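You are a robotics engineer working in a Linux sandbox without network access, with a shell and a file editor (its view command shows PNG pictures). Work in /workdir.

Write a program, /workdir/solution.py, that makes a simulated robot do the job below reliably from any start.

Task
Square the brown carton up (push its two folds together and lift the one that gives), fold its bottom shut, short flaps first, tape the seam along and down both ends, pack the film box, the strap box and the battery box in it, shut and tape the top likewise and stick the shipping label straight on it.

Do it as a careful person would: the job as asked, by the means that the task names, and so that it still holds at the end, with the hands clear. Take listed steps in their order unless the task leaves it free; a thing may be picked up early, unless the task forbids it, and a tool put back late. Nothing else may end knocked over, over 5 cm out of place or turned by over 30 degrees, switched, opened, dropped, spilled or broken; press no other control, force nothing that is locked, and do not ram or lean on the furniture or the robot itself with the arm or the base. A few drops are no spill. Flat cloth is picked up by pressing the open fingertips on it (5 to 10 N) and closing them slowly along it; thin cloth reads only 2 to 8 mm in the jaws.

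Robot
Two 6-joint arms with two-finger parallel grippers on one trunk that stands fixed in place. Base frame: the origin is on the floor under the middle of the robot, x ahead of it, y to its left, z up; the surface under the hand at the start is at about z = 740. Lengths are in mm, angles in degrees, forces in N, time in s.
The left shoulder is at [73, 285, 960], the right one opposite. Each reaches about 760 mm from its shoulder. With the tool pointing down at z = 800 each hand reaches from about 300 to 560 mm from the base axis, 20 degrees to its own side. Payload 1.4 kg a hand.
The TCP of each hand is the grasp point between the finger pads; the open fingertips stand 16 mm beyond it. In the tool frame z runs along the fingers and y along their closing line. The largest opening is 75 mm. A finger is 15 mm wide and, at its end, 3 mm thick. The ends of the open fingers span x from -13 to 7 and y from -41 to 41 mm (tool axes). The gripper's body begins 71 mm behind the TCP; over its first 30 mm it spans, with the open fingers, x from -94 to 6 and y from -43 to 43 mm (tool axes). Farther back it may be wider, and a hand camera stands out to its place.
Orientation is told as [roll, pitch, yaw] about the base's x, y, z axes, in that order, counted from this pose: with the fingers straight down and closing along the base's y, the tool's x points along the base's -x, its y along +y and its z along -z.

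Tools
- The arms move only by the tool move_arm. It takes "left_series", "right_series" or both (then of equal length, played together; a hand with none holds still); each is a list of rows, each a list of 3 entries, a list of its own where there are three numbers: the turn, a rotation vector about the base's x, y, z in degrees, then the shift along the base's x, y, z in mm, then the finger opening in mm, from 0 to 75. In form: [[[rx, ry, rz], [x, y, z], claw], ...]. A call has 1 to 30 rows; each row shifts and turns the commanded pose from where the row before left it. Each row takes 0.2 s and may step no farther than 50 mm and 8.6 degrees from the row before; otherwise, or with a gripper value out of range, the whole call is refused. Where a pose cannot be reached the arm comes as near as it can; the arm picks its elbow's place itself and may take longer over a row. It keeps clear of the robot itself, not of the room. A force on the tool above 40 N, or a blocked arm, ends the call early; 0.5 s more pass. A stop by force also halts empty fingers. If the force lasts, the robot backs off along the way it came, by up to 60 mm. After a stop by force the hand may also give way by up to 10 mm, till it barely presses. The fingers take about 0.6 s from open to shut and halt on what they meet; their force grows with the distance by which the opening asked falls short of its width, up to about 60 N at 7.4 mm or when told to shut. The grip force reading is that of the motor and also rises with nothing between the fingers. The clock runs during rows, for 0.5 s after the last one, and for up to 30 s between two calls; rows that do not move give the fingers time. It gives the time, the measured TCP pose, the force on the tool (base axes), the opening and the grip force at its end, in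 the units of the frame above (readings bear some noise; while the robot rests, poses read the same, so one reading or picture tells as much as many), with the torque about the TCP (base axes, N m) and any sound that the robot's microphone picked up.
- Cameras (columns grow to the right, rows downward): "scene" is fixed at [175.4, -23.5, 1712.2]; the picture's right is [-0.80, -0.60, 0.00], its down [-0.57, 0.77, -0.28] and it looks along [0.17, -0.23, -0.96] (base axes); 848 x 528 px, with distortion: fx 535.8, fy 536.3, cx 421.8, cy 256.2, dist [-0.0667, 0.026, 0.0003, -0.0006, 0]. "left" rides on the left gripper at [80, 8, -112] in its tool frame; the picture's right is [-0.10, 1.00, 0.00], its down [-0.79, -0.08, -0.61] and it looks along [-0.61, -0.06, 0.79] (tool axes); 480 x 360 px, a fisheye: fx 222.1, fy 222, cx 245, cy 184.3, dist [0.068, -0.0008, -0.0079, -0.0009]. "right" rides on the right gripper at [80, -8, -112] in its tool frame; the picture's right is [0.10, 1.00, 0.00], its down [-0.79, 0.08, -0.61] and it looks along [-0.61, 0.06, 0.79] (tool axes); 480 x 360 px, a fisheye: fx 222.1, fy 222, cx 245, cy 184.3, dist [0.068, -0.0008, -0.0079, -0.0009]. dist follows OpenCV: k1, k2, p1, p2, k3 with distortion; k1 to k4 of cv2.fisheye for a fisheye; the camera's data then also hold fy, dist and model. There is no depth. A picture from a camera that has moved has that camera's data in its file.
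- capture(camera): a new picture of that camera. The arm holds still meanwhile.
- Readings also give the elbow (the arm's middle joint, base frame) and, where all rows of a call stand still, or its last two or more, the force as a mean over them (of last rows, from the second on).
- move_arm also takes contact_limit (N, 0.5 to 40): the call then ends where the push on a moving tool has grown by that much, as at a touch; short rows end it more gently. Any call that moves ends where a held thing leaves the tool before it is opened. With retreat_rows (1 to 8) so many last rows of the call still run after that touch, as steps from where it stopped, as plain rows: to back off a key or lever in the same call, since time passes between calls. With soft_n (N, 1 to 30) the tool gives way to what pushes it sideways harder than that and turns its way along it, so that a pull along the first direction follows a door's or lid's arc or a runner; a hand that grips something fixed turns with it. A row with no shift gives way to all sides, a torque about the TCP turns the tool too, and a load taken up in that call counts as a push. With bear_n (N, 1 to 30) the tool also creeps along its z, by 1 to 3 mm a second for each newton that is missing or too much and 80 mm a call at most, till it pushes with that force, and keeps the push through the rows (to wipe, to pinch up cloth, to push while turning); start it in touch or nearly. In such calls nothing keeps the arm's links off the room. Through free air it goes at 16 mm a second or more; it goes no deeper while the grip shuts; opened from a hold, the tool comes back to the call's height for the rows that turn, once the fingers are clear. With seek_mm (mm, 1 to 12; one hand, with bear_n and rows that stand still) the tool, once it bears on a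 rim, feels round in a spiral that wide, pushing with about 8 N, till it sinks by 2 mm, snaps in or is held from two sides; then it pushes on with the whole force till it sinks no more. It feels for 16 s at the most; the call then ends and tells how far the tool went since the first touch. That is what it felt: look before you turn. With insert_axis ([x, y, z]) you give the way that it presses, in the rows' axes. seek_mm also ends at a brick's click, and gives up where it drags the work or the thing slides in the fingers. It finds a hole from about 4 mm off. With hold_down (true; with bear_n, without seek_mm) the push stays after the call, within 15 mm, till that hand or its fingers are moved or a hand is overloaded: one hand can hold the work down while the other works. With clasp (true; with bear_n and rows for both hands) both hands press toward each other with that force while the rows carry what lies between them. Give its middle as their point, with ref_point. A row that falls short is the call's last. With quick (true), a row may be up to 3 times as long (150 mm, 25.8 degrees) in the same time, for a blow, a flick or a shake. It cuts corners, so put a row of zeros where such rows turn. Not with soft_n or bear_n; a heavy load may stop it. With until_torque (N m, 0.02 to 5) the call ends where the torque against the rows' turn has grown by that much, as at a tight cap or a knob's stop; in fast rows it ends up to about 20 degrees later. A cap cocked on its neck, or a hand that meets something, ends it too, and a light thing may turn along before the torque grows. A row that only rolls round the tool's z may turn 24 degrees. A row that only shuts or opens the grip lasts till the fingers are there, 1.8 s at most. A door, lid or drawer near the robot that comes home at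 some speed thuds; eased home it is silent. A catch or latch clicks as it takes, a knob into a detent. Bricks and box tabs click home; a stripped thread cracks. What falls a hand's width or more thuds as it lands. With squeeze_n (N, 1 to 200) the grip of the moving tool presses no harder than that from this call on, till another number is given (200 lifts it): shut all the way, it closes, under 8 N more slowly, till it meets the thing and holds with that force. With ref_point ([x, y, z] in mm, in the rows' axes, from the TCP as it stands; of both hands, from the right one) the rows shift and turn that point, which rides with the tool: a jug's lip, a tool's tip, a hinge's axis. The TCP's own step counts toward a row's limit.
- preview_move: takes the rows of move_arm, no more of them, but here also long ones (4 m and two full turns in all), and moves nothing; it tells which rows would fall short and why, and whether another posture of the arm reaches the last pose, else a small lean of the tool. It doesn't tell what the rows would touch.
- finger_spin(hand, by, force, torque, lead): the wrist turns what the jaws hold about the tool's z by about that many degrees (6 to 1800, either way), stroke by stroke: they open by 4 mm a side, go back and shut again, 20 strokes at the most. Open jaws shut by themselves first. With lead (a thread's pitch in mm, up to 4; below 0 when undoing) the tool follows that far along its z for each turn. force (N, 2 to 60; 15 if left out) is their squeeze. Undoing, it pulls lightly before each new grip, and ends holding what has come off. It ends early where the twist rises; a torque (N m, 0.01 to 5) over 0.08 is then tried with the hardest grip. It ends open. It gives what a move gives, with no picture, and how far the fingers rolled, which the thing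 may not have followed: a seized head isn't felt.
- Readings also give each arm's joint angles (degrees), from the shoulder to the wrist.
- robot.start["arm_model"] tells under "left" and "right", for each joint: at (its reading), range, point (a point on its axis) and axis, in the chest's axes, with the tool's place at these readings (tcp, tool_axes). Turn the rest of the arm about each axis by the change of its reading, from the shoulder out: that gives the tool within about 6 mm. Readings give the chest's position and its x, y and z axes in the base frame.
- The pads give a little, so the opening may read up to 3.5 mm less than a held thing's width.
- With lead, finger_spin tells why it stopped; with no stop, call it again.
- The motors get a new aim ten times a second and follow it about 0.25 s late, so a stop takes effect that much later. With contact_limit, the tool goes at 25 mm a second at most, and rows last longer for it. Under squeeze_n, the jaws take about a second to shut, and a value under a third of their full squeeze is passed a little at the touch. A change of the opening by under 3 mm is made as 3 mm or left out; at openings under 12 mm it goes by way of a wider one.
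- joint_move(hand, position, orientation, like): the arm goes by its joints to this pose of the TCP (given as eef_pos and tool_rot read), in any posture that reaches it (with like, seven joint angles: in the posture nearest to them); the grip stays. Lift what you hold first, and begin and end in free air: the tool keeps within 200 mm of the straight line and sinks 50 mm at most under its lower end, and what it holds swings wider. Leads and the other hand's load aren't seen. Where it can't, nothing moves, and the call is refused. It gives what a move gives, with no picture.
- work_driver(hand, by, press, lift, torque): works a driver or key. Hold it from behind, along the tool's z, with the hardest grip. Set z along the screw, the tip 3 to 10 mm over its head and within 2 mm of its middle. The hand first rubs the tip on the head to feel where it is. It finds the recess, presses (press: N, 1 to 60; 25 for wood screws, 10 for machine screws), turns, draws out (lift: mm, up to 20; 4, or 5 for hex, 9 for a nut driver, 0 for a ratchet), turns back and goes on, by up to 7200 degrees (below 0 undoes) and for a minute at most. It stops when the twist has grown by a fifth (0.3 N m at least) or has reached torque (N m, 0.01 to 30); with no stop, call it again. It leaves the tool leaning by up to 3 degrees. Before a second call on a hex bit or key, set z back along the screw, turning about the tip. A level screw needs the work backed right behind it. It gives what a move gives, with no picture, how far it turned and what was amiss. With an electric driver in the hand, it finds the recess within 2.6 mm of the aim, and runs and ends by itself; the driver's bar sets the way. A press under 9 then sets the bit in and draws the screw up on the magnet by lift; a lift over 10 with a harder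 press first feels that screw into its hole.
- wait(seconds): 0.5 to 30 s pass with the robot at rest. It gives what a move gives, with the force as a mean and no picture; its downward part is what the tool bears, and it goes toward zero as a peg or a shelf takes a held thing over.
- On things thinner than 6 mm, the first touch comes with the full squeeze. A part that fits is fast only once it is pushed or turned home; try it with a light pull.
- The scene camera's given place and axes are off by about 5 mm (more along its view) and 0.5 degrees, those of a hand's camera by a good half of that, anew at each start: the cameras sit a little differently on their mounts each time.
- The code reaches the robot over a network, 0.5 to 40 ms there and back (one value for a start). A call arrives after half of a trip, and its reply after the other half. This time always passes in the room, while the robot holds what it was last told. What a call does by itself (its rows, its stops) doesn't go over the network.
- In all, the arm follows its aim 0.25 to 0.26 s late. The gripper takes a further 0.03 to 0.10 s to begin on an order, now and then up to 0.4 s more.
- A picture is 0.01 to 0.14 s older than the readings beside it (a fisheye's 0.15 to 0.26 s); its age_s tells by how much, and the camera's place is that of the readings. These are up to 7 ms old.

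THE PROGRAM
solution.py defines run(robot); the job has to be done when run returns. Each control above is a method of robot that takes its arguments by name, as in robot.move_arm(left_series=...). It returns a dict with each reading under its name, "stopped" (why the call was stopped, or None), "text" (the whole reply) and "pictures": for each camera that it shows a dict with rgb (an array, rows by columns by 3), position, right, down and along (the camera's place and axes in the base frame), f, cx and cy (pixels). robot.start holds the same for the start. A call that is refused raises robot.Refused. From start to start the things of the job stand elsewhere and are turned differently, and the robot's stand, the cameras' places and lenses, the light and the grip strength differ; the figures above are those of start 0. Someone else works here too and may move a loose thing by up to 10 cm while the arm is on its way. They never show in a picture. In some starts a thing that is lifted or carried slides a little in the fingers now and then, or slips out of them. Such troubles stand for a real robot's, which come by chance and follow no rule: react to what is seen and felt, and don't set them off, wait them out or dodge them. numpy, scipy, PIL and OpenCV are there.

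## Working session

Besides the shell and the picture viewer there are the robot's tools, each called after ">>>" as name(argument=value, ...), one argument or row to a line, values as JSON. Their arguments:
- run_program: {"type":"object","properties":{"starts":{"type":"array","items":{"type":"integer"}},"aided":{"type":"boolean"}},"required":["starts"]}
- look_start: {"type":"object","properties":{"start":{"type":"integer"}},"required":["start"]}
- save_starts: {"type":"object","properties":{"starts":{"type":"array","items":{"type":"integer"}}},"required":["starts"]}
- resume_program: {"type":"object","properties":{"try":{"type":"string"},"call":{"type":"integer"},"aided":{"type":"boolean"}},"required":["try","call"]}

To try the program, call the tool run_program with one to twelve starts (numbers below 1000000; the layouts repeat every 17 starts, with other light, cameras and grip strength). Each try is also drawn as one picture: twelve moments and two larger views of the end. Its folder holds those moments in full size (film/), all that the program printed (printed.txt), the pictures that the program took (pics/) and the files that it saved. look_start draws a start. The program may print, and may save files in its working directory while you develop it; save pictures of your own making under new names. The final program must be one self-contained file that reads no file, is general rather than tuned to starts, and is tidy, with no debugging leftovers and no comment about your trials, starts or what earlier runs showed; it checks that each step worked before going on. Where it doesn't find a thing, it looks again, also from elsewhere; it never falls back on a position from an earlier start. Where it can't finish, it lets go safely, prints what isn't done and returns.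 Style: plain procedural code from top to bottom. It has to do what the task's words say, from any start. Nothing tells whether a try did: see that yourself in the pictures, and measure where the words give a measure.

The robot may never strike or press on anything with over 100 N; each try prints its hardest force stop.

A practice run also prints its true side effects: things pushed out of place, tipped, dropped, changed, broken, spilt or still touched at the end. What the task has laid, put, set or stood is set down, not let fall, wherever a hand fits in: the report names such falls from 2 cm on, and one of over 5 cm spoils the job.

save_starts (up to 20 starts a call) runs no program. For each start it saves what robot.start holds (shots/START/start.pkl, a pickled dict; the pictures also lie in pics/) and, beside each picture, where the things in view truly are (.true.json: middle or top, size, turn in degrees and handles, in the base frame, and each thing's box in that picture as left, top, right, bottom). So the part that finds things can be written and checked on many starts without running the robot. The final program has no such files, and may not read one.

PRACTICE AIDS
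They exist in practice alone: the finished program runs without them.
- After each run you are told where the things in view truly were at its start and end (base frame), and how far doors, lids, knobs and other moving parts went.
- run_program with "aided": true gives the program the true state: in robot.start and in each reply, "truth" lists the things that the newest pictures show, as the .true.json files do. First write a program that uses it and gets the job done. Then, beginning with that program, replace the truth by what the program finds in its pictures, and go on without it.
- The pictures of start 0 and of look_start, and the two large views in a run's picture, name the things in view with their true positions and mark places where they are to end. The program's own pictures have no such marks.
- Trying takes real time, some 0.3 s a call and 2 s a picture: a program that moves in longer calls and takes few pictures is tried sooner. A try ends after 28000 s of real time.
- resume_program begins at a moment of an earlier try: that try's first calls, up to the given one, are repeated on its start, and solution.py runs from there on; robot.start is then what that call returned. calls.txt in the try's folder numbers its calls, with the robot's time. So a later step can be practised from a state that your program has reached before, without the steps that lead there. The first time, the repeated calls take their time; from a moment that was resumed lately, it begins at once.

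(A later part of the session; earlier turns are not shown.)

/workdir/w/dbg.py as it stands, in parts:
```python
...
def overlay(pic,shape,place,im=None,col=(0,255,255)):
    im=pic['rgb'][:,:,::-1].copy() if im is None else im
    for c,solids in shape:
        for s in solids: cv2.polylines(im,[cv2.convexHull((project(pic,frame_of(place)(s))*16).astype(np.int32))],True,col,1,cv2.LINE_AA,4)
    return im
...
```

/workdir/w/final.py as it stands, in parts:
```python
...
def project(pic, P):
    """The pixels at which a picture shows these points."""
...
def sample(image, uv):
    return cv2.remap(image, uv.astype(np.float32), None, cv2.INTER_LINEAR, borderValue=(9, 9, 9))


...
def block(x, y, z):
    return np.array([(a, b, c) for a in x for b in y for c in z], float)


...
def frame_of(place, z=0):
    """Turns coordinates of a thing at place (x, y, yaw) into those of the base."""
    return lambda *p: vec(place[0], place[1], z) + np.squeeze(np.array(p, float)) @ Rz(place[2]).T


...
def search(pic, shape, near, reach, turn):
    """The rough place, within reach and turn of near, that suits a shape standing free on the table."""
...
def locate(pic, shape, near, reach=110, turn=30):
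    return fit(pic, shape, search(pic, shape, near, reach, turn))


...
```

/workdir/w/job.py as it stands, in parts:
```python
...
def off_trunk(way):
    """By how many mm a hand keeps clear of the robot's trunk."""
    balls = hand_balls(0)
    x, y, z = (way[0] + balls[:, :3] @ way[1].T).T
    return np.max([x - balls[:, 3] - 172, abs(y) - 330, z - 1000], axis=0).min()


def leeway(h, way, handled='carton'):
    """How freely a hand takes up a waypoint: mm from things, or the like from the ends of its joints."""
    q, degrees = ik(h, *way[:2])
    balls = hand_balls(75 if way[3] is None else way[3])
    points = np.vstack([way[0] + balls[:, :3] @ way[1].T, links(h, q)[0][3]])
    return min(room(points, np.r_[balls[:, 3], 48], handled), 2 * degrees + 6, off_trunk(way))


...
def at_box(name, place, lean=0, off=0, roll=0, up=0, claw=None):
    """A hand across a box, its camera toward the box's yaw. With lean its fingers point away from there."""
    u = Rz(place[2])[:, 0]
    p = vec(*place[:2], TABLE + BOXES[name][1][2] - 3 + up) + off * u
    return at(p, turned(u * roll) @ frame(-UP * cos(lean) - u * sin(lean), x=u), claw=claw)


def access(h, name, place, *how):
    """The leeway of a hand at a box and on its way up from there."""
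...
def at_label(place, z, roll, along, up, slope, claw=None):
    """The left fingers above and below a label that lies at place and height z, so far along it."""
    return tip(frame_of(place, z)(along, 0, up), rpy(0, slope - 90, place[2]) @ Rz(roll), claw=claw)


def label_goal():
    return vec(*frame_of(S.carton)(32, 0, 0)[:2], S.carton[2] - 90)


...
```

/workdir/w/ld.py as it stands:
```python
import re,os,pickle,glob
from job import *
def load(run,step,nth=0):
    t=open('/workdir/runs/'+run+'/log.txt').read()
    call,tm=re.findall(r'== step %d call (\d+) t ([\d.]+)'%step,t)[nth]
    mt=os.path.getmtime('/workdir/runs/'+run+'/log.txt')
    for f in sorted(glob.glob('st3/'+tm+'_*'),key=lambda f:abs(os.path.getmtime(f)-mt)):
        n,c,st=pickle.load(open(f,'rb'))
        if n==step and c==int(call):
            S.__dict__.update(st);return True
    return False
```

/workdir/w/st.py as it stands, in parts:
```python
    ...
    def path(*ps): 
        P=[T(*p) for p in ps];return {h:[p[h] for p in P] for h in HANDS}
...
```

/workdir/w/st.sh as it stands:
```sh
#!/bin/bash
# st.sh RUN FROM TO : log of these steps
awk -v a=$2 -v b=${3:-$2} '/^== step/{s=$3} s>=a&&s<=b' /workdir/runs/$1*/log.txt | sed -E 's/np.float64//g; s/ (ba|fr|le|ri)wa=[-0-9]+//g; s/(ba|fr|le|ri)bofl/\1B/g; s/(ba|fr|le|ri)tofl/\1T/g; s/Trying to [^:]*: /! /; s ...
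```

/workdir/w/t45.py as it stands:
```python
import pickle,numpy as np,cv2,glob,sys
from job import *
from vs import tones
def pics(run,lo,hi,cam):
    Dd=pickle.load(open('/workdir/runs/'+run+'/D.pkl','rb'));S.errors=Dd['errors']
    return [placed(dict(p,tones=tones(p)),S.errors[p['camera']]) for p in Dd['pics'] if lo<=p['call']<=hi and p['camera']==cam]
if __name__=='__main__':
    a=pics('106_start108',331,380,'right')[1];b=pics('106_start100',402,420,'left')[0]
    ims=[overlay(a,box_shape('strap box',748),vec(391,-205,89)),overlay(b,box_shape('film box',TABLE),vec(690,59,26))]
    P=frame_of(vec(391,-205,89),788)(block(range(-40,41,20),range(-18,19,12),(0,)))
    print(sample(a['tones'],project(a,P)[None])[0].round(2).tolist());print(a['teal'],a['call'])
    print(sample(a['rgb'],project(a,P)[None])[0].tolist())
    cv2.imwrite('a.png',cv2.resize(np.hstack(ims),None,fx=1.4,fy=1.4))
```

```bash
cd /workdir/w; python3 sum.py 113 | cut -c1-260; N=40 W=170 ./st.sh 113_start214 24 25 26 | sed -E 's/[a-z]+(B|T|wa)=[-0-9]+ ?//g'; echo ----; N=50 W=170 ./st.sh 113_start227 24 25 26 | sed -E 's/[a-z]+(B|T|wa)=[-0-9]+ ?//g'; echo ---;  N=60 W=150 ./st.sh 113_start218 14 | sed -E 's/[a-z]+(B|T|wa)=[-0-9]+ ?//g'
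```

```text
201(L14): [10@247] !tape gun slid in fingers [13@398] L-slip !film box not in fingers [18@581] !it jams on short flaps DONE
214(L10): [25@688] !label not to be seenx6 FAILED
218(L14): [7@156] R-slip [12@400] R-slip [13@436] R-slip [14@498] R-reach R-blocked !battery box nowhere to be seenx5 FAILED
219(L15): [10@258] !tape gun slid in fingers [12@397] !strap box moved [19@562] !tape gun slid in fingers !roller missed top DONE
220(L16): [7@160] !tape gun slid in fingers [12@372] R-slip DONE
221(L0): [12@382] R-reach DONE
222(L1): DONE
223(L2): [7@165] R-slip !tape gun slipped out [11@364] L-blocked [12@451] !strap box moved [15@556] L-blocked DONE
224(L3): [13@355] !film box not in fingers DONE
225(L4): [10@281] !tape gun slid in fingersx2 [14@560] L-slipx2 DONE
226(L5): [19@548] !tape gun slid in fingers DONE
227(L6): [24@780] L row 1 (left hand): force on the [25@803] !label not to be seenx6 FAILED
== step 24 call 673 t 1463.2
  see label scene [601 171 -25] q0.84  true [615 176 815] -117.0
label (-90, 15) 12
  see label left [603 167 -27] q0.75  true [615 176 815] -117.0
 l tip[571 185 821] err[5 -1 6][0 -1 1] F[-6 1 4] w0.3
    label  [504 -180 792] -90.0 90
 l tip[498 221 960] err[2 0 5][0 -1 0] F[-1 -2 -5] w0.3
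== step 25 call 688 t 1493.1
  scene [413 -186 0] q0.91 standing  [504 -180 792] -90.0 90
  see label right [439 -185 -92] q0.23  true [450 -176 888] 179.0
   goal [444 -186 -90]
! the label is not to be seen.
  scene [412 -186 0] q0.90 standing  [504 -180 792] -90.0 90
  see label right [442 -189 -91] q0.23  true [453 -178 887] 179.0
   goal [444 -186 -90]
! the label is not to be seen.
  scene [412 -186 0] q0.91 standing  [504 -180 792] -90.0 90
  see label right [443 -188 -90] q0.23  true [453 -179 887] 180.0
   goal [444 -186 -90]
! the label is not to be seen.
  scene [412 -186 0] q0.91 standing  [504 -180 792] -90.0 90
  see label right [445 -190 -90] q0.23  true [455 -179 886] 180.0
   goal [444 -186 -90]
! the label is not to be seen.
  scene [412 -186 0] q0.91 standing  [504 -180 792] -90.0 90
  see label right [446 -194 -90] q0.23  true [458 -182 885] 180.0
   goal [444 -186 -90]
! the label is not to be seen.
  scene [412 -186 0] q0.91 standing  [504 -180 792] -90.0 90
  see label right [448 -194 -91] q0.23  true [460 -181 883] 180.0
   goal [444 -186 -90]
! the label is not to be seen.
Not done: lay it on the carton; press it down straight.
END t 1690.3 calls 760
----
== step 24 call 780 t 1686.6
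  see label scene [493 100 -5] q0.57  true [505 100 815] -90.0
  see label left [492 98 -3] q0.70  true [505 100 815] -90.0
label (-90, 38) 4
  see label left [488 99 0] q0.73  true [505 100 815] -90.0
STOP row 1 (left hand): the force on the tool passed its limit at 40 N 
 l tip[450 90 824] err[0 1 0][0 0 0] F[0 0 0] w0.0
    label  [522 -216 792] -94.0 90
UNREACH left [355.  98. 870.] [ 44.  -1. 154. -19. 123. 121.]
UNREACH left [355.  98. 965.] [ 43. -18. 141.  11. 123. 121.]
 l tip[368 98 958] err[0 -1 3][2 -1 -2] F[1 1 -3] w0.0
== step 25 call 803 t 1730.5
  scene [432 -214 -6] q0.59 standing  [522 -216 792] -94.0 90
  see label right [460 -229 -93] q0.00  true [525 93 815] -84.0
   goal [464 -217 -96]
! the label is not to be seen.
  scene [432 -215 -6] q0.59 standing  [522 -216 792] -94.0 90
  see label right [460 -234 -93] q0.00  true [525 93 815] -84.0
   goal [464 -218 -96]
! the label is not to be seen.
  scene [432 -213 -6] q0.59 standing  [522 -216 792] -94.0 90
  see label right [460 -228 -90] q0.00  true [525 93 815] -84.0
   goal [464 -216 -96]
! the label is not to be seen.
  scene [431 -217 -6] q0.59 standing  [522 -216 792] -94.0 90
  see label right [459 -228 -90] q-0.00  true [525 93 815] -84.0
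   goal [463 -220 -96]
! the label is not to be seen.
  scene [431 -217 -6] q0.59 standing  [522 -216 792] -94.0 90
  see label right [459 -228 -90] q-0.00  true [525 93 815] -84.0
   goal [463 -220 -96]
! the label is not to be seen.
  scene [431 -217 -6] q0.59 standing  [522 -216 792] -94.0 90
  see label right [451 -228 -90] q-0.00  true [525 93 815] -84.0
   goal [463 -220 -96]
! the label is not to be seen.
Not done: lay it on the carton; press it down straight.
END t 1898.0 calls 869
---
== step 14 call 498 t 1027.9
  scene [415 -175 1] q0.71 standing  [326 -188 792] 91.0 90
  see battery box scene [274 272 -7] q0.80  true [266 263 755] 172.0
 relay battery box 4 right 0 (0, (20.0), 20) [270. 150. 120.]
clasp {'left': (-10, 45), 'right': (-30, 55)} [113 31] 8.5
  P [415 -175 801] 0 theta 180 mid [402 -182 792] grip [14 -14] [5 -7] Fy [14 -12]
  P [405 -238 801] 0 theta 180 mid [396 -244 792] grip [14 -14] [6 -7] Fy [14 -3]
  P [400 -270 801] 0 theta 180 mid [391 -275 792] grip [14 -15] [7 -8] Fy [16 -3]
    carried  [314 -276 792] 88.0 90
  scene [404 -272 -2] q0.61 standing  [314 -276 792] 88.0 90
  see battery box scene [274 272 -7] q0.81  true [266 263 755] 172.0
 relay battery box 4 right 0 (0, (20.0), 20) [270. 120. 270.]
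  see battery box right [272 274 -7] q0.73  true [266 263 755] 172.0
 r tip[290 293 789] err[-2 16 37][3 -1 0] F[-1 0 12] w75.0
UNREACH right [293. 279. 802.] [  70.   82.   14.   69.   86. -107.]
 r tip[294 305 811] err[1 21 59][6 -2 0] F[-1 0 12] w75.0
STOP ['right hand out of reach, approached as far as the arm can: row 2 (row 2: joint 3 at its end (1 is at the shoulder); short by 7.0 mm and 0.0 deg
! an arm was stopped on its way.
STOP row 5 (right hand): the arm was blocked (hand on something outside)
  scene [404 -271 -2] q0.62 standing  [314 -276 792] 88.0 90
  see battery box scene [280 292 33] q0.33  true [271 282 764] -163.0
  see battery box left [296 -562 -164] q-0.20  true [271 282 764] -163.0
  see battery box right [664 -450 0] q-0.20  true [271 282 764] -163.0
  see battery box right [278 296 55] q0.36  true [271 282 764] -163.0
  see battery box left [282 287 -2] q0.34  true [271 282 764] -163.0
! the battery box is nowhere to be seen.
  scene [404 -270 -2] q0.62 standing  [314 -276 792] 88.0 90
  see battery box scene [280 292 33] q0.33  true [271 282 764] -163.0
  see battery box left [286 -562 -165] q-0.20  true [271 282 764] -163.0
  see battery box right [664 -446 0] q-0.20  true [271 282 764] -163.0
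  see battery box right [279 294 55] q0.38  true [271 282 764] -163.0
  see battery box left [282 286 -2] q0.34  true [271 282 764] -163.0
! the battery box is nowhere to be seen.
  scene [404 -271 -2] q0.61 standing  [314 -276 792] 88.0 90
  see battery box scene [280 292 33] q0.33  true [271 282 764] -163.0
  see battery box left [286 -560 -167] q-0.20  true [271 282 764] -163.0
  see battery box right [660 -450 0] q-0.20  true [271 282 764] -163.0
  see battery box right [279 298 56] q0.41  true [271 282 764] -163.0
  see battery box left [282 286 -1] q0.34  true [271 282 764] -163.0
 relay battery box 23 left 180 (15, 0, 0) [270. 120.  90.]
  see battery box left [285 296 31] q0.35  true [271 282 764] -163.0
  see battery box scene [280 292 33] q0.33  true [271 282 764] -163.0
  see battery box left [292 -558 -164] q-0.20  true [271 282 764] -163.0
  see battery box right [668 -446 0] q-0.20  true [271 282 764] -163.0
  see battery box right [278 294 55] q0.37  true [271 282 764] -163.0
  see battery box left [281 288 -3] q0.33  true [271 282 764] -163.0
! the battery box is nowhere to be seen.
  scene [404 -272 -2] q0.61 standing  [314 -276 792] 88.0 90
  see battery box scene [280 292 33] q0.33  true [271 282 764] -163.0
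  see battery box left [284 -564 -165] q-0.20  true [271 282 764] -163.0
  see battery box right [664 -446 0] q-0.20  true [271 282 764] -163.0
  see battery box right [277 294 55] q0.39  true [271 282 764] -163.0
  see battery box left [281 288 -5] q0.33  true [271 282 764] -163.0
 relay battery box 23 left 180 (-15, 0, 0) [270. 120.  90.]
  see battery box left [282 291 31] q0.24  true [271 282 764] -163.0
  see battery box scene [280 292 33] q0.33  true [271 282 764] -163.0
  see battery box left [286 -562 -167] q-0.20  true [271 282 764] -163.0
  see battery box right [660 -450 0] q-0.20  true [271 282 764] -163.0
  see battery box right [277 294 55] q0.36  true [271 282 764] -163.0
  see battery box left [282 288 -5] q0.34  true [271 282 764] -163.0
```

```bash
cd /workdir/w; cat > t64.py <<'E'
from t45 import *
def bgr(p): return np.ascontiguousarray(p['rgb'][:,:,::-1])
def cr(p,c,r):
    u,v=project(p,c);return cv2.resize(cv2.getRectSubPix(bgr(p),(2*r,int(1.5*r)),(float(u),float(v))),(480,360),interpolation=cv2.INTER_CUBIC)
a=pics('113_start214',688,705,'right')[0]
P=frame_of(vec(439,-185,-92),888)(block(range(-30,41,20),range(-24,25,24),(0,)))
print(sample(a['tones'],project(a,P)[None])[0].round(2).tolist(),a['teal']);print(sample(a['rgb'],project(a,P)[None])[0].tolist())
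b=pics('113_start227',780,803,'scene');bl=pics('113_start227',780,803,'left');print([p['call'] for p in b],[p['call'] for p in bl])
c=pics('113_start218',515,560,'scene');print([p['call'] for p in c]);cl=pics('113_start218',515,560,'left')
ims=[bgr(a),cr(b[0],vec(500,100,815),100),cr(b[1],vec(500,100,815),100),cr(b[2],vec(500,100,815),100),bgr(bl[1]),cr(c[2],vec(280,290,760),80)]
cv2.imwrite('a.png',np.vstack([np.hstack(ims[:3]),np.hstack(ims[3:])]))
E
python3 t64.py; sed -n 790,803p ../runs/113_start227/calls.txt | tr '\n' ';'; grep -a STOP ../runs/113_start227/log.txt
```

```text
[[0.3100000023841858, -0.05999999865889549, 0.11999999731779099], [0.3199999928474426, -0.05000000074505806, 0.10999999940395355], [0.3199999928474426, -0.05000000074505806, 0.09000000357627869], [0.3400000035762787, -0.05999999865889549, 0.029999999329447746], [0.3400000035762787, -0.05000000074505806, 0.05999999865889549], [0.3199999928474426, -0.05999999865889549, 0.05000000074505806], [0.33000001311302185, -0.05999999865889549, 0.009999999776482582], [0.33000001311302185, -0.07000000029802322, -0.12999999523162842], [0.33000001311302185, -0.05000000074505806, 0.009999999776482582], [0.3199999928474426, -0.07999999821186066, -0.019999999552965164], [0.3199999928474426, -0.07000000029802322, -0.0], [0.33000001311302185, -0.07000000029802322, 0.009999999776482582]] [-0.3 -0.   5. ]
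[[166, 163, 147], [167, 163, 148], [164, 159, 145], [160, 153, 137], [164, 158, 143], [159, 154, 139], [155, 150, 135], [131, 126, 111], [159, 153, 138], [149, 145, 127], [152, 147, 130], [156, 149, 133]]
[781, 797, 803] [784, 789]
[515, 521, 522, 541, 542, 559, 560]
790 1707.8 s move_arm;791 1710.2 s move_arm;792 1711.5 s move_arm;793 1712.3 s move_arm;794 1713.0 s joint_move;795 1713.8 s joint_move;796 1715.1 s move_arm;797 1715.1 s capture;798 1718.5 s move_arm;799 1720.4 s move_arm;800 1722.5 s move_arm;801 1729.0 s move_arm;802 1730.5 s move_arm;803 1730.5 s capture;STOP row 1 (left hand): the force on the tool passed its limit at 40 N 
```

View /workdir/w/a.png

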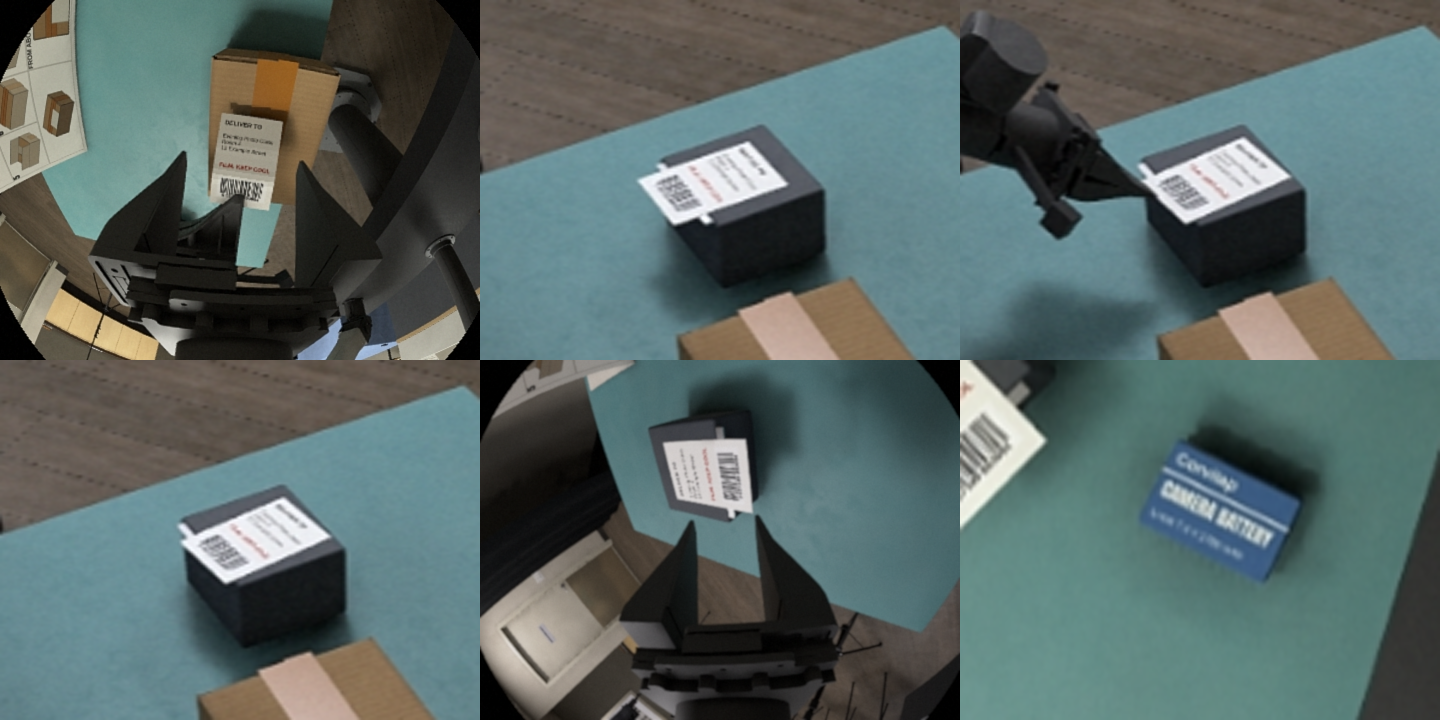

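```bash
cd /workdir/runs; for f in 1[01]*/log.txt 099*/log.txt; do l=$(grep -a -E '^label \(' $f | head -1); [ -z "$l" ] && continue; echo "$f $l $(grep -a -A4 -m1 -E '^label \(' $f | grep -a -E 'see label left|l tip|STOP' | sed -E 's/  see label left //; s/q0.*true/T/; s/l tip\[[^]]*\] //; s/\]\[[^]]*\] F/] F/' | tr '\n' ' ' | cut -c1-110)"; done | grep -v ', 15)' ; grep -a -h -E '^label \(' 11[23]*/log.txt | sort | uniq -c; sed -n '/^def at_label/,/^def label_goal/p' ../w/job.py
```

```text
106_start102/log.txt label (-90, 22) 11 [479 85 -25] T [493 83 815] -116.0  err[3 -1 2] F[-2 3 4] w40.0  err[2 -4 13] F[-1 -3 -4] w0.1 
106_start107/log.txt label (-90, 30) 9 [487 155 -11] T [496 157 815] -104.0  err[3 2 3] F[-4 1 3] w40.1  err[4 1 11] F[-1 -1 -3] w0.0 
106_start109/log.txt label (90, 22) 11 [500 232 17] T [500 229 815] -72.0  err[4 -1 -1] F[-4 0 4] w40.2  err[4 -1 2] F[1 1 -4] w0.4 
106_start110/log.txt label (-90, 22) 11 [519 215 -12] T [530 216 815] -103.0  err[3 5 -3] F[-2 3 3] w40.0 
112_start208/log.txt label (90, 22) 10 [504 304 17] T [504 303 815] -73.0  err[6 1 4] F[-4 0 5] w0.3  err[3 0 6] F[1 2 -3] w0.3 
112_start209/log.txt label (-90, 30) 8 [492 156 -14] T [496 157 815] -104.0  err[11 1 8] F[-4 2 6] w0.3  err[3 0 3] F[-1 -2 -3] w0.3 
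112_start212/log.txt label (-90, 22) 10 [524 211 -13] T [530 216 815] -103.0  err[8 6 8] F[-7 1 5] w0.3  err[3 3 9] F[0 -3 -3] w0.3 
112_start213/log.txt label (-90, 38) -31 [447 226 -7] T [459 227 815] -96.0  err[13 -1 17] F[-5 1 5] w0.2  err[3 -4 12] F[1 -2 -3] w0.2 
112_start218/log.txt label (-90, 38) 5 [436 271 -25] T [428 264 815] -116.0  err[7 1 13] F[-9 3 9] w0.3  err[-1 0 0] F[1 -2 -3] w0.3 
113_start201/log.txt label (-90, 38) 3 [436 273 -25] T [428 264 815] -116.0  err[10 0 11] F[-6 -1 6] w0.2  err[3 0 6] F[1 -2 -3] w0.2 
113_start221/log.txt label (-90, 22) 11 [480 88 -25] T [493 83 815] -116.0  err[5 2 8] F[-3 3 5] w0.1  err[0 1 12] F[-1 -2 -3] w0.1 
113_start226/log.txt label (-90, 30) 9 [495 156 -14] T [496 157 815] -104.0  err[6 -2 9] F[-5 4 5] w0.3  err[2 -3 9] F[-1 -2 -4] w0.3 
113_start227/log.txt label (-90, 38) 4 [488 99 0] T [505 100 815] -90.0 STOP row 1 (left hand): the force on the tool passed its limit at 40 N   err[
099_start59/log.txt label (-90, 22) 10 [518 212 -11] T [530 216 815] -103.0  err[4 2 4] F[-2 2 4] w39.9 
099_start60/log.txt label (90, 38) 6 [450 230 -7] T [459 227 815] -96.0  err[1 0 -3] F[-4 0 4] w40.0  err[3 1 5] F[0 -2 -4] w0.1 
      1 label (-90, 15) 12
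      1 label (-90, 22) 10
      1 label (-90, 22) 11
      1 label (-90, 30) 8
      1 label (-90, 30) 9
      1 label (-90, 38) -31
      1 label (-90, 38) 3
      1 label (-90, 38) 4
      1 label (-90, 38) 5
     10 label (90, 15) 12
      1 label (90, 15) 9
      1 label (90, 22) 10
def at_label(place, z, roll, along, up, slope, claw=None):
    """The left fingers above and below a label that lies at place and height z, so far along it."""
    return tip(frame_of(place, z)(along, 0, up), rpy(0, slope - 90, place[2]) @ Rz(roll), claw=claw)


def label_goal():
```

```bash
cd /workdir/w; cat > t65.py <<'E'
from ld import *
for r in ('113_start227','113_start201','112_start213','113_start226','113_start221','112_start212','113_start225'):
    load(r,24);pl=S.things['label'];print(r,I(pl),I(S.carton))
    for swing in (0,-20,20,-35,35):
        o=''
        for slope in (10,15,22,30,38):
            best=[]
            for roll in (90,-90):
                def parts(along,up):
                    p,R,w,c=at_label(pl,FEEDER,roll,along,up,slope,40)
                    way=tip(p+16*R[:,2],Rz(swing)@R,claw=40)
                    q,d=ik('left',*way[:2]);return leeway('left',way,'label'),off_trunk(way),d
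                best.append((parts(-42,0),parts(-120,45)[0],roll))
            b=max(best);o+=f" | {slope}:{I(b[0])}{b[1]:.0f}"
        print('  ',swing,o)
E
python3 t65.py
```

```text
113_start227 [494 97 -2] [424 -213 -3]
   0  | 10:[5 54 0]-24 | 15:[29 58 12]-20 | 22:[63 65 28]-13 | 30:[76 76 41]-2 | 38:[90 90 46]12
   -20  | 10:[-27 53 -16]-33 | 15:[-5 56 -6]-22 | 22:[28 62 11]-16 | 30:[66 73 30]-5 | 38:[75 86 35]8
   20  | 10:[47 78 21]-0 | 15:[53 81 24]3 | 22:[63 88 29]10 | 30:[65 98 35]20 | 38:[66 112 43]34
   -35  | 10:[-20 111 -13]-43 | 15:[2 113 -2]-12 | 22:[34 117 14]27 | 30:[71 123 32]36 | 38:[80 131 37]48
   35  | 10:[20 108 9]23 | 15:[21 111 14]33 | 22:[23 117 21]39 | 30:[27 124 29]46 | 38:[35 132 37]54
113_start201 [436 277 -25] [398 -184 4]
   0  | 10:[-24 58 -15]-13 | 15:[6 60 0]-10 | 22:[40 65 17]-6 | 30:[44 72 19]1 | 38:[53 70 23]10
   -20  | 10:[35 61 15]21 | 15:[43 62 18]30 | 22:[55 66 24]27 | 30:[70 71 32]21 | 38:[78 78 40]14
   20  | 10:[-77 26 -41]-105 | 15:[-52 25 -29]-59 | 22:[-10 25 -8]-8 | 30:[21 28 8]3 | 38:[30 42 12]16
   -35  | 10:[21 74 7]31 | 15:[31 75 12]38 | 22:[45 78 19]49 | 30:[61 82 28]55 | 38:[78 87 36]47
   35  | 10:[-56 12 -31]-132 | 15:[-30 15 -18]-94 | 22:[12 22 3]-48 | 30:[29 33 12]-37 | 38:[38 47 16]-23
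112_start213 [450 228 -7] [392 -186 3]
   0  | 10:[-80 8 -43]-140 | 15:[-56 12 -31]-101 | 22:[-14 19 -10]-59 | 30:[27 30 10]-48 | 38:[35 44 15]-28
   -20  | 10:[-57 51 -32]-93 | 15:[-31 54 -18]-43 | 22:[11 60 2]-3 | 30:[37 70 16]4 | 38:[46 83 20]13
   20  | 10:[-25 27 -15]-50 | 15:[5 30 -1]-47 | 22:[37 37 19]-40 | 30:[48 48 22]-29 | 38:[59 62 27]-15
   -35  | 10:[-11 69 -9]-9 | 15:[20 71 7]-7 | 22:[54 74 24]-3 | 30:[59 80 27]3 | 38:[67 88 30]10
   35  | 10:[38 55 16]-23 | 15:[50 58 22]-20 | 22:[61 64 28]-14 | 30:[74 74 35]-4 | 38:[84 86 39]9
113_start226 [495 158 -15] [414 -181 4]
   0  | 10:[-31 53 -19]-56 | 15:[-9 56 -7]-20 | 22:[26 63 10]-12 | 30:[54 74 24]-2 | 38:[64 88 29]12
   -20  | 10:[-14 113 -10]-31 | 15:[9 115 2]5 | 22:[44 119 19]24 | 30:[66 126 30]33 | 38:[75 134 35]46
   20  | 10:[5 63 -1]-13 | 15:[29 66 12]-9 | 22:[64 73 29]-2 | 30:[77 84 35]9 | 38:[86 98 40]23
   -35  | 10:[18 120 6]17 | 15:[45 122 20]42 | 22:[81 125 37]48 | 30:[88 130 41]54 | 38:[97 136 45]61
   35  | 10:[47 84 21]9 | 15:[57 87 26]12 | 22:[67 94 30]19 | 30:[80 105 37]29 | 38:[93 118 44]42
113_start221 [485 88 -26] [385 -221 2]
   0  | 10:[-29 50 -18]-55 | 15:[-8 53 -7]-21 | 22:[25 59 10]-11 | 30:[61 69 27]-1 | 38:[70 82 32]12
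   -20  | 10:[-5 110 -6]-17 | 15:[18 112 6]16 | 22:[51 115 23]37 | 30:[78 121 36]45 | 38:[88 127 41]57
   20  | 10:[0 47 -3]-23 | 15:[24 51 9]-19 | 22:[57 58 25]-12 | 30:[69 69 37]-1 | 38:[83 83 42]13
   -35  | 10:[28 124 11]28 | 15:[54 125 24]55 | 22:[78 127 36]57 | 30:[89 131 41]61 | 38:[101 136 48]66
   35  | 10:[37 60 15]-10 | 15:[64 64 29]-7 | 22:[71 71 37]0 | 30:[82 82 43]11 | 38:[96 96 50]25
112_start212 [526 214 -14] [416 -181 4]
   0  | 10:[-39 105 -22]-64 | 15:[-16 108 -11]-28 | 22:[18 115 6]15 | 30:[56 126 25]23 | 38:[65 140 30]37
   -20  | 10:[-4 144 -5]-7 | 15:[20 146 7]29 | 22:[55 150 25]40 | 30:[78 157 36]49 | 38:[87 165 41]60
   20  | 10:[-21 95 -13]-38 | 15:[3 98 -2]-3 | 22:[37 105 15]25 | 30:[66 116 30]33 | 38:[76 130 35]46
   -35  | 10:[36 150 15]39 | 15:[59 152 26]46 | 22:[68 155 31]57 | 30:[80 160 37]72 | 38:[94 167 44]86
   35  | 10:[13 117 3]10 | 15:[39 120 17]43 | 22:[74 127 34]47 | 30:[88 137 41]56 | 38:[97 150 45]67
113_start225 [502 304 17] [443 -187 4]
   0  | 10:[-9 87 -7]-4 | 15:[15 90 5]16 | 22:[50 97 22]23 | 30:[67 108 30]33 | 38:[76 121 35]47
   -20  | 10:[-38 68 -22]-74 | 15:[-16 71 -11]-38 | 22:[20 78 7]4 | 30:[48 89 21]15 | 38:[58 104 26]28
   20  | 10:[45 121 19]34 | 15:[59 123 26]42 | 22:[69 127 31]53 | 30:[81 133 38]59 | 38:[95 141 45]67
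   -35  | 10:[-16 87 -11]-41 | 15:[7 91 1]-6 | 22:[42 97 18]19 | 30:[62 108 28]27 | 38:[71 121 33]40
   35  | 10:[28 130 11]21 | 15:[37 131 15]31 | 22:[50 134 22]45 | 30:[66 139 30]62 | 38:[82 145 38]71
```

```bash
cd /workdir/w; cat > t65.py <<'E'
from ld import *
for r in ('113_start227','113_start201','112_start213','113_start226','113_start221','112_start212','113_start225'):
    load(r,24);pl=S.things['label'];print(r,I(pl),I(S.carton))
    for roll in (90,-90):
        o=''
        for slope in (15,22,26,30):
            o+=f" | {slope}:"+I([leeway('left',at_label(pl,FEEDER,roll,a,u,slope+m,40),'label') for a,u,m in ((-42,0,0),(-72,6,5),(-72,45,10),(-72,80,15),(-72,130,20))]+[leeway('left', at_label(label_goal(), LID, roll, -38, 12, 20))])
        print('  ',roll,o)
E
python3 t65.py
```

```text
113_start227 [494 97 -2] [424 -213 -3]
   90  | 15:[29 32 38 46 54 15] | 22:[63 41 49 58 68 15] | 26:[70 47 56 66 77 15] | 30:[76 54 64 75 86 15]
   -90  | 15:[-5 14 29 25 21 71] | 22:[30 27 23 20 18 71] | 26:[32 24 21 18 16 71] | 30:[29 21 18 17 16 71]
113_start201 [436 277 -25] [398 -184 4]
   90  | 15:[-58 -42 1 6 20 25] | 22:[-13 3 4 5 17 25] | 26:[14 5 2 14 17 25] | 30:[16 2 9 17 16 25]
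   -90  | 15:[6 32 34 45 50 85] | 22:[40 35 42 52 59 85] | 26:[41 38 48 57 64 85] | 30:[44 42 54 63 70 85]
112_start213 [450 228 -7] [392 -186 3]
   90  | 15:[-56 -43 -7 0 43 24] | 22:[-14 -5 3 12 54 24] | 26:[12 1 10 20 61 24] | 30:[27 8 18 29 68 24]
   -90  | 15:[-73 -72 1 10 43 87] | 22:[-31 -12 11 22 58 87] | 26:[-3 7 18 30 67 87] | 30:[20 11 26 39 71 87]
113_start226 [495 158 -15] [414 -181 4]
   90  | 15:[-9 6 36 45 53 20] | 22:[26 38 45 57 67 20] | 26:[46 42 52 64 76 20] | 30:[54 46 59 73 80 20]
   -90  | 15:[-17 -4 31 42 65 81] | 22:[18 33 40 55 72 81] | 26:[39 36 46 63 72 81] | 30:[49 41 53 71 72 81]
113_start221 [485 88 -26] [385 -221 2]
   90  | 15:[-8 5 35 42 50 32] | 22:[25 38 45 53 67 32] | 26:[45 44 51 60 76 32] | 30:[61 50 58 68 81 32]
   -90  | 15:[-10 3 40 51 68 70] | 22:[23 41 49 64 69 70] | 26:[43 46 56 69 70 70] | 30:[60 51 63 69 70 70]
112_start212 [526 214 -14] [416 -181 4]
   90  | 15:[-24 -12 31 42 65 29] | 22:[11 29 40 55 69 29] | 26:[32 37 47 63 69 29] | 30:[50 42 54 69 69 29]
   -90  | 15:[-16 -2 37 48 70 83] | 22:[18 38 46 61 81 83] | 26:[39 43 53 69 82 83] | 30:[56 48 60 77 83 83]
113_start225 [502 304 17] [443 -187 4]
   90  | 15:[15 38 52 62 83 12] | 22:[50 53 60 74 97 12] | 26:[63 57 66 81 105 12] | 30:[67 61 73 89 112 12]
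   -90  | 15:[-18 -2 27 38 43 84] | 22:[19 29 36 42 41 84] | 26:[41 32 42 41 40 84] | 30:[44 37 41 40 39 84]
```

```bash
cd /workdir/w; grep -a -h 'relay\|direct' ../runs/11[23]_start{201,213,218}/log.txt | grep battery; cat > t66.py <<'E'
from ld import *
load('113_start218',14);name='battery box';pl=vec(274,272,-7);S.things[name]=pl
for turn in (0,180):
  for lean in (-30,-15,0,15):
    o=''
    for off in (0,20):
      for roll in (0,10,-10):
        w=at_box(name,pl+(0,0,turn),lean,off,roll);q,d=ik('left',*w[:2])
        o+=f" | {access('left',name,pl+(0,0,turn),lean,off,roll):.0f} {leeway('left',w,name):.0f} t{off_trunk(w):.0f} d{d:.0f}"
    print(turn,lean,I(q),o)
print(S.things)
E
python3 t66.py
```

```text
 relay battery box 7 right 0 (0, np.float64(20.0), 20) [300. 180. 120.]
 relay battery box 7 right 0 (0, np.float64(20.0), 20) [300. 180. 120.]
 direct battery box 24 0 (0, 22, 12)
 relay battery box 20 left 180 (15, np.float64(20.0), 10) [300. 120.  60.]
 direct battery box 30 180 (0, 22, 0)
 relay battery box 6 right 0 (0, np.float64(20.0), 20) [270. 150. 120.]
 relay battery box 6 right 0 (0, np.float64(20.0), 20) [300. 150. 120.]
 direct battery box 26 0 (0, 22, 12)
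 direct battery box 13 0 (0, 22, 0)
 relay battery box 4 right 0 (0, np.float64(20.0), 20) [270. 150. 120.]
 relay battery box 4 right 0 (0, np.float64(20.0), 20) [270. 120. 270.]
 relay battery box 23 left 180 (15, 0, 0) [270. 120.  90.]
 relay battery box 23 left 180 (-15, 0, 0) [270. 120.  90.]
0 -30 [-1 24 179 -47 77 178]  | -165 -115 t-43 d-60 | -153 -103 t-64 d-55 | -160 -110 t-30 d-58 | -165 -115 t-43 d-61 | -158 -108 t-46 d-57 | -163 -113 t-25 d-60
0 -15 [-1 7 166 -2 78 174]  | -166 -116 t-28 d-61 | -149 -99 t-31 d-53 | -154 -104 t-22 d-55 | -166 -116 t-8 d-61 | -153 -103 t-11 d-54 | -157 -107 t-5 d-56
0 0 [0 11 151 24 79 172]  | -166 -116 t3 d-61 | -148 -98 t1 d-52 | -151 -101 t5 d-53 | -167 -117 t23 d-61 | -150 -100 t21 d-53 | -153 -103 t25 d-54
0 15 [1 21 135 44 81 171]  | -167 -117 t29 d-62 | -147 -97 t26 d-52 | -149 -99 t31 d-52 | -167 -117 t48 d-62 | -148 -98 t46 d-52 | -150 -100 t51 d-53
180 -30 [12 45 110 60 95 8]  | -68 -18 t69 d26 | -68 -18 t72 d25 | -68 -18 t66 d25 | -61 -11 t49 d29 | -67 -17 t52 d28 | -58 -8 t46 d28
180 -15 [13 32 125 44 97 8]  | -50 -0 t34 d42 | -53 -3 t37 d42 | -49 1 t31 d41 | 3 4 t14 d45 | 6 6 t17 d44 | -1 7 t11 d44
180 0 [15 19 139 28 99 7]  | -47 3 t3 d40 | 3 5 t5 d40 | -50 0 t0 d41 | -67 -17 t-17 d35 | -65 -15 t-15 d36 | -70 -20 t-20 d36
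180 15 [17 7 154 10 101 6]  | -73 -23 t-23 d25 | -72 -22 t-22 d25 | -75 -25 t-25 d26 | -93 -43 t-43 d20 | -78 -28 t-28 d21 | -95 -45 t-45 d21
{'label': array([438. , 273. , -24.8]), 'tape gun': array([ 386. , -505. ,   12.8]), 'battery box': array([274., 272.,  -7.])}
```

```bash
cd /workdir/w; cat > t64.py <<'E'
from t45 import *
def bgr(p): return np.ascontiguousarray(p['rgb'][:,:,::-1])
def cr(p,c,r,im=None):
    u,v=project(p,c);return cv2.resize(cv2.getRectSubPix(bgr(p) if im is None else im,(2*r,int(1.5*r)),(float(u),float(v))),(400,300),interpolation=cv2.INTER_CUBIC)
c=pics('113_start218',535,560,'scene')[:1]+pics('113_start218',540,562,'left')[:2]+pics('113_start218',540,562,'right')[1:2]
edge=[('blue',[block((-38,38),(-15,15),(TABLE,TABLE+48))])]
ims=[]
for p in c:
    pl,q=locate(p,edge,vec(280,290,0),60,90);print(p['camera'],p['call'],pl,q)
    ims.append(cr(p,vec(280,290,760),60,overlay(p,edge,pl)))
cv2.imwrite('a.png',np.hstack(ims))
# label alone on the feeder, before and after; label on the carton with a wider colour
import re,glob,os
from ld import load
BLENDS['paper']=('white','cream')
for r in sorted(glob.glob('/workdir/runs/11[23]_*')):
    r=os.path.basename(r);t=open('/workdir/runs/'+r+'/log.txt').read()
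    m=re.search(r'== step 24 call (\d+).*== step 25 call (\d+)',t,re.S)
    if not m or not load(r,25): continue
    a,b=map(int,m.groups());ps=pics(r,a+1,b,'scene');L=SHAPES['label']['face up'][1:]
    o=[round(locate(p,L,S.things['label'],40,24)[1],2) for p in (ps[0],ps[-1])]
    p=pics(r,b,b+14,'right')[0];goal=label_goal()
    sheet = np.array([(x * cos(20), y, UPRIGHT + 74 - (x + 57) * sin(20)) for x in (-57, 57) for y in (-38, 38)])
    f=[locate(p,[(c,[sheet])],goal,40,24) for c in ('white','paper')]
    print(r,[float(x) for x in o],*[f"{I(pl-goal)} {q:.2f}" for pl,q in f])
E
python3 t64.py
```

```text
scene 541 [279. 291.  18.] 0.7941818181818182
left 545 [278. 289.  18.] 0.160053351117039
left 557 [280. 286.  18.] 0.6067700987306065
right 553 [274.  278.   39.2] 0.34461455815202796
112_start206 [0.96, 0.0] [1 -4 -3] 0.18 [2 -5 -1] 0.83
112_start208 [0.92, 0.07] [0 5 -1] 0.57 [0 5 0] 0.87
112_start209 [0.91, 0.05] [-4 -8 -1] 0.62 [-4 -7 0] 0.86
112_start211 [0.86, 0.06] [8 -8 -4] 0.63 [8 -8 -4] 0.89
112_start212 [0.92, 0.07] [-10 -5 -4] 0.21 [-11 -5 -4] 0.67
112_start213 [0.9, 0.06] [-3 -16 -3] 0.53 [-4 -16 -4] 0.87
112_start215 [0.96, 0.04] [0 -1 -1] 0.58 [0 -1 0] 0.85
112_start216 [0.94, 0.0] [2 0 -4] 0.51 [2 0 -2] 0.84
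112_start217 [0.93, 0.05] [3 -12 -2] 0.53 [3 -11 -1] 0.84
112_start218 [0.92, 0.05] [-9 -14 0] 0.20 [-11 -14 0] 0.86
113_start201 [0.92, 0.05] [-11 -5 -4] 0.19 [-9 -4 -1] 0.86
113_start214 [0.89, 0.12] [-2 -1 -2] 0.21 [-4 -1 -4] 0.85
113_start219 [0.97, 0.0] [-1 -6 2] 0.52 [-1 -6 2] 0.83
113_start220 [0.95, 0.03] [-4 0 -4] 0.35 [0 -1 2] 0.87
113_start221 [0.93, 0.06] [-11 -7 -4] 0.56 [-12 -7 -4] 0.87
113_start222 [0.96, 0.03] [0 5 -1] 0.22 [0 5 1] 0.77
113_start223 [0.93, 0.06] [3 -2 -5] 0.31 [3 -2 -3] 0.81
113_start224 [0.95, 0.04] [-7 -8 2] 0.42 [-6 -8 1] 0.52
113_start225 [0.89, 0.07] [6 0 -1] 0.66 [6 0 -1] 0.90
113_start226 [0.97, 0.02] [-5 -8 -2] 0.23 [-5 -8 -2] 0.86
113_start227 [0.9, 0.89] [4 -16 0] 0.00 [6 -15 4] 0.01
```

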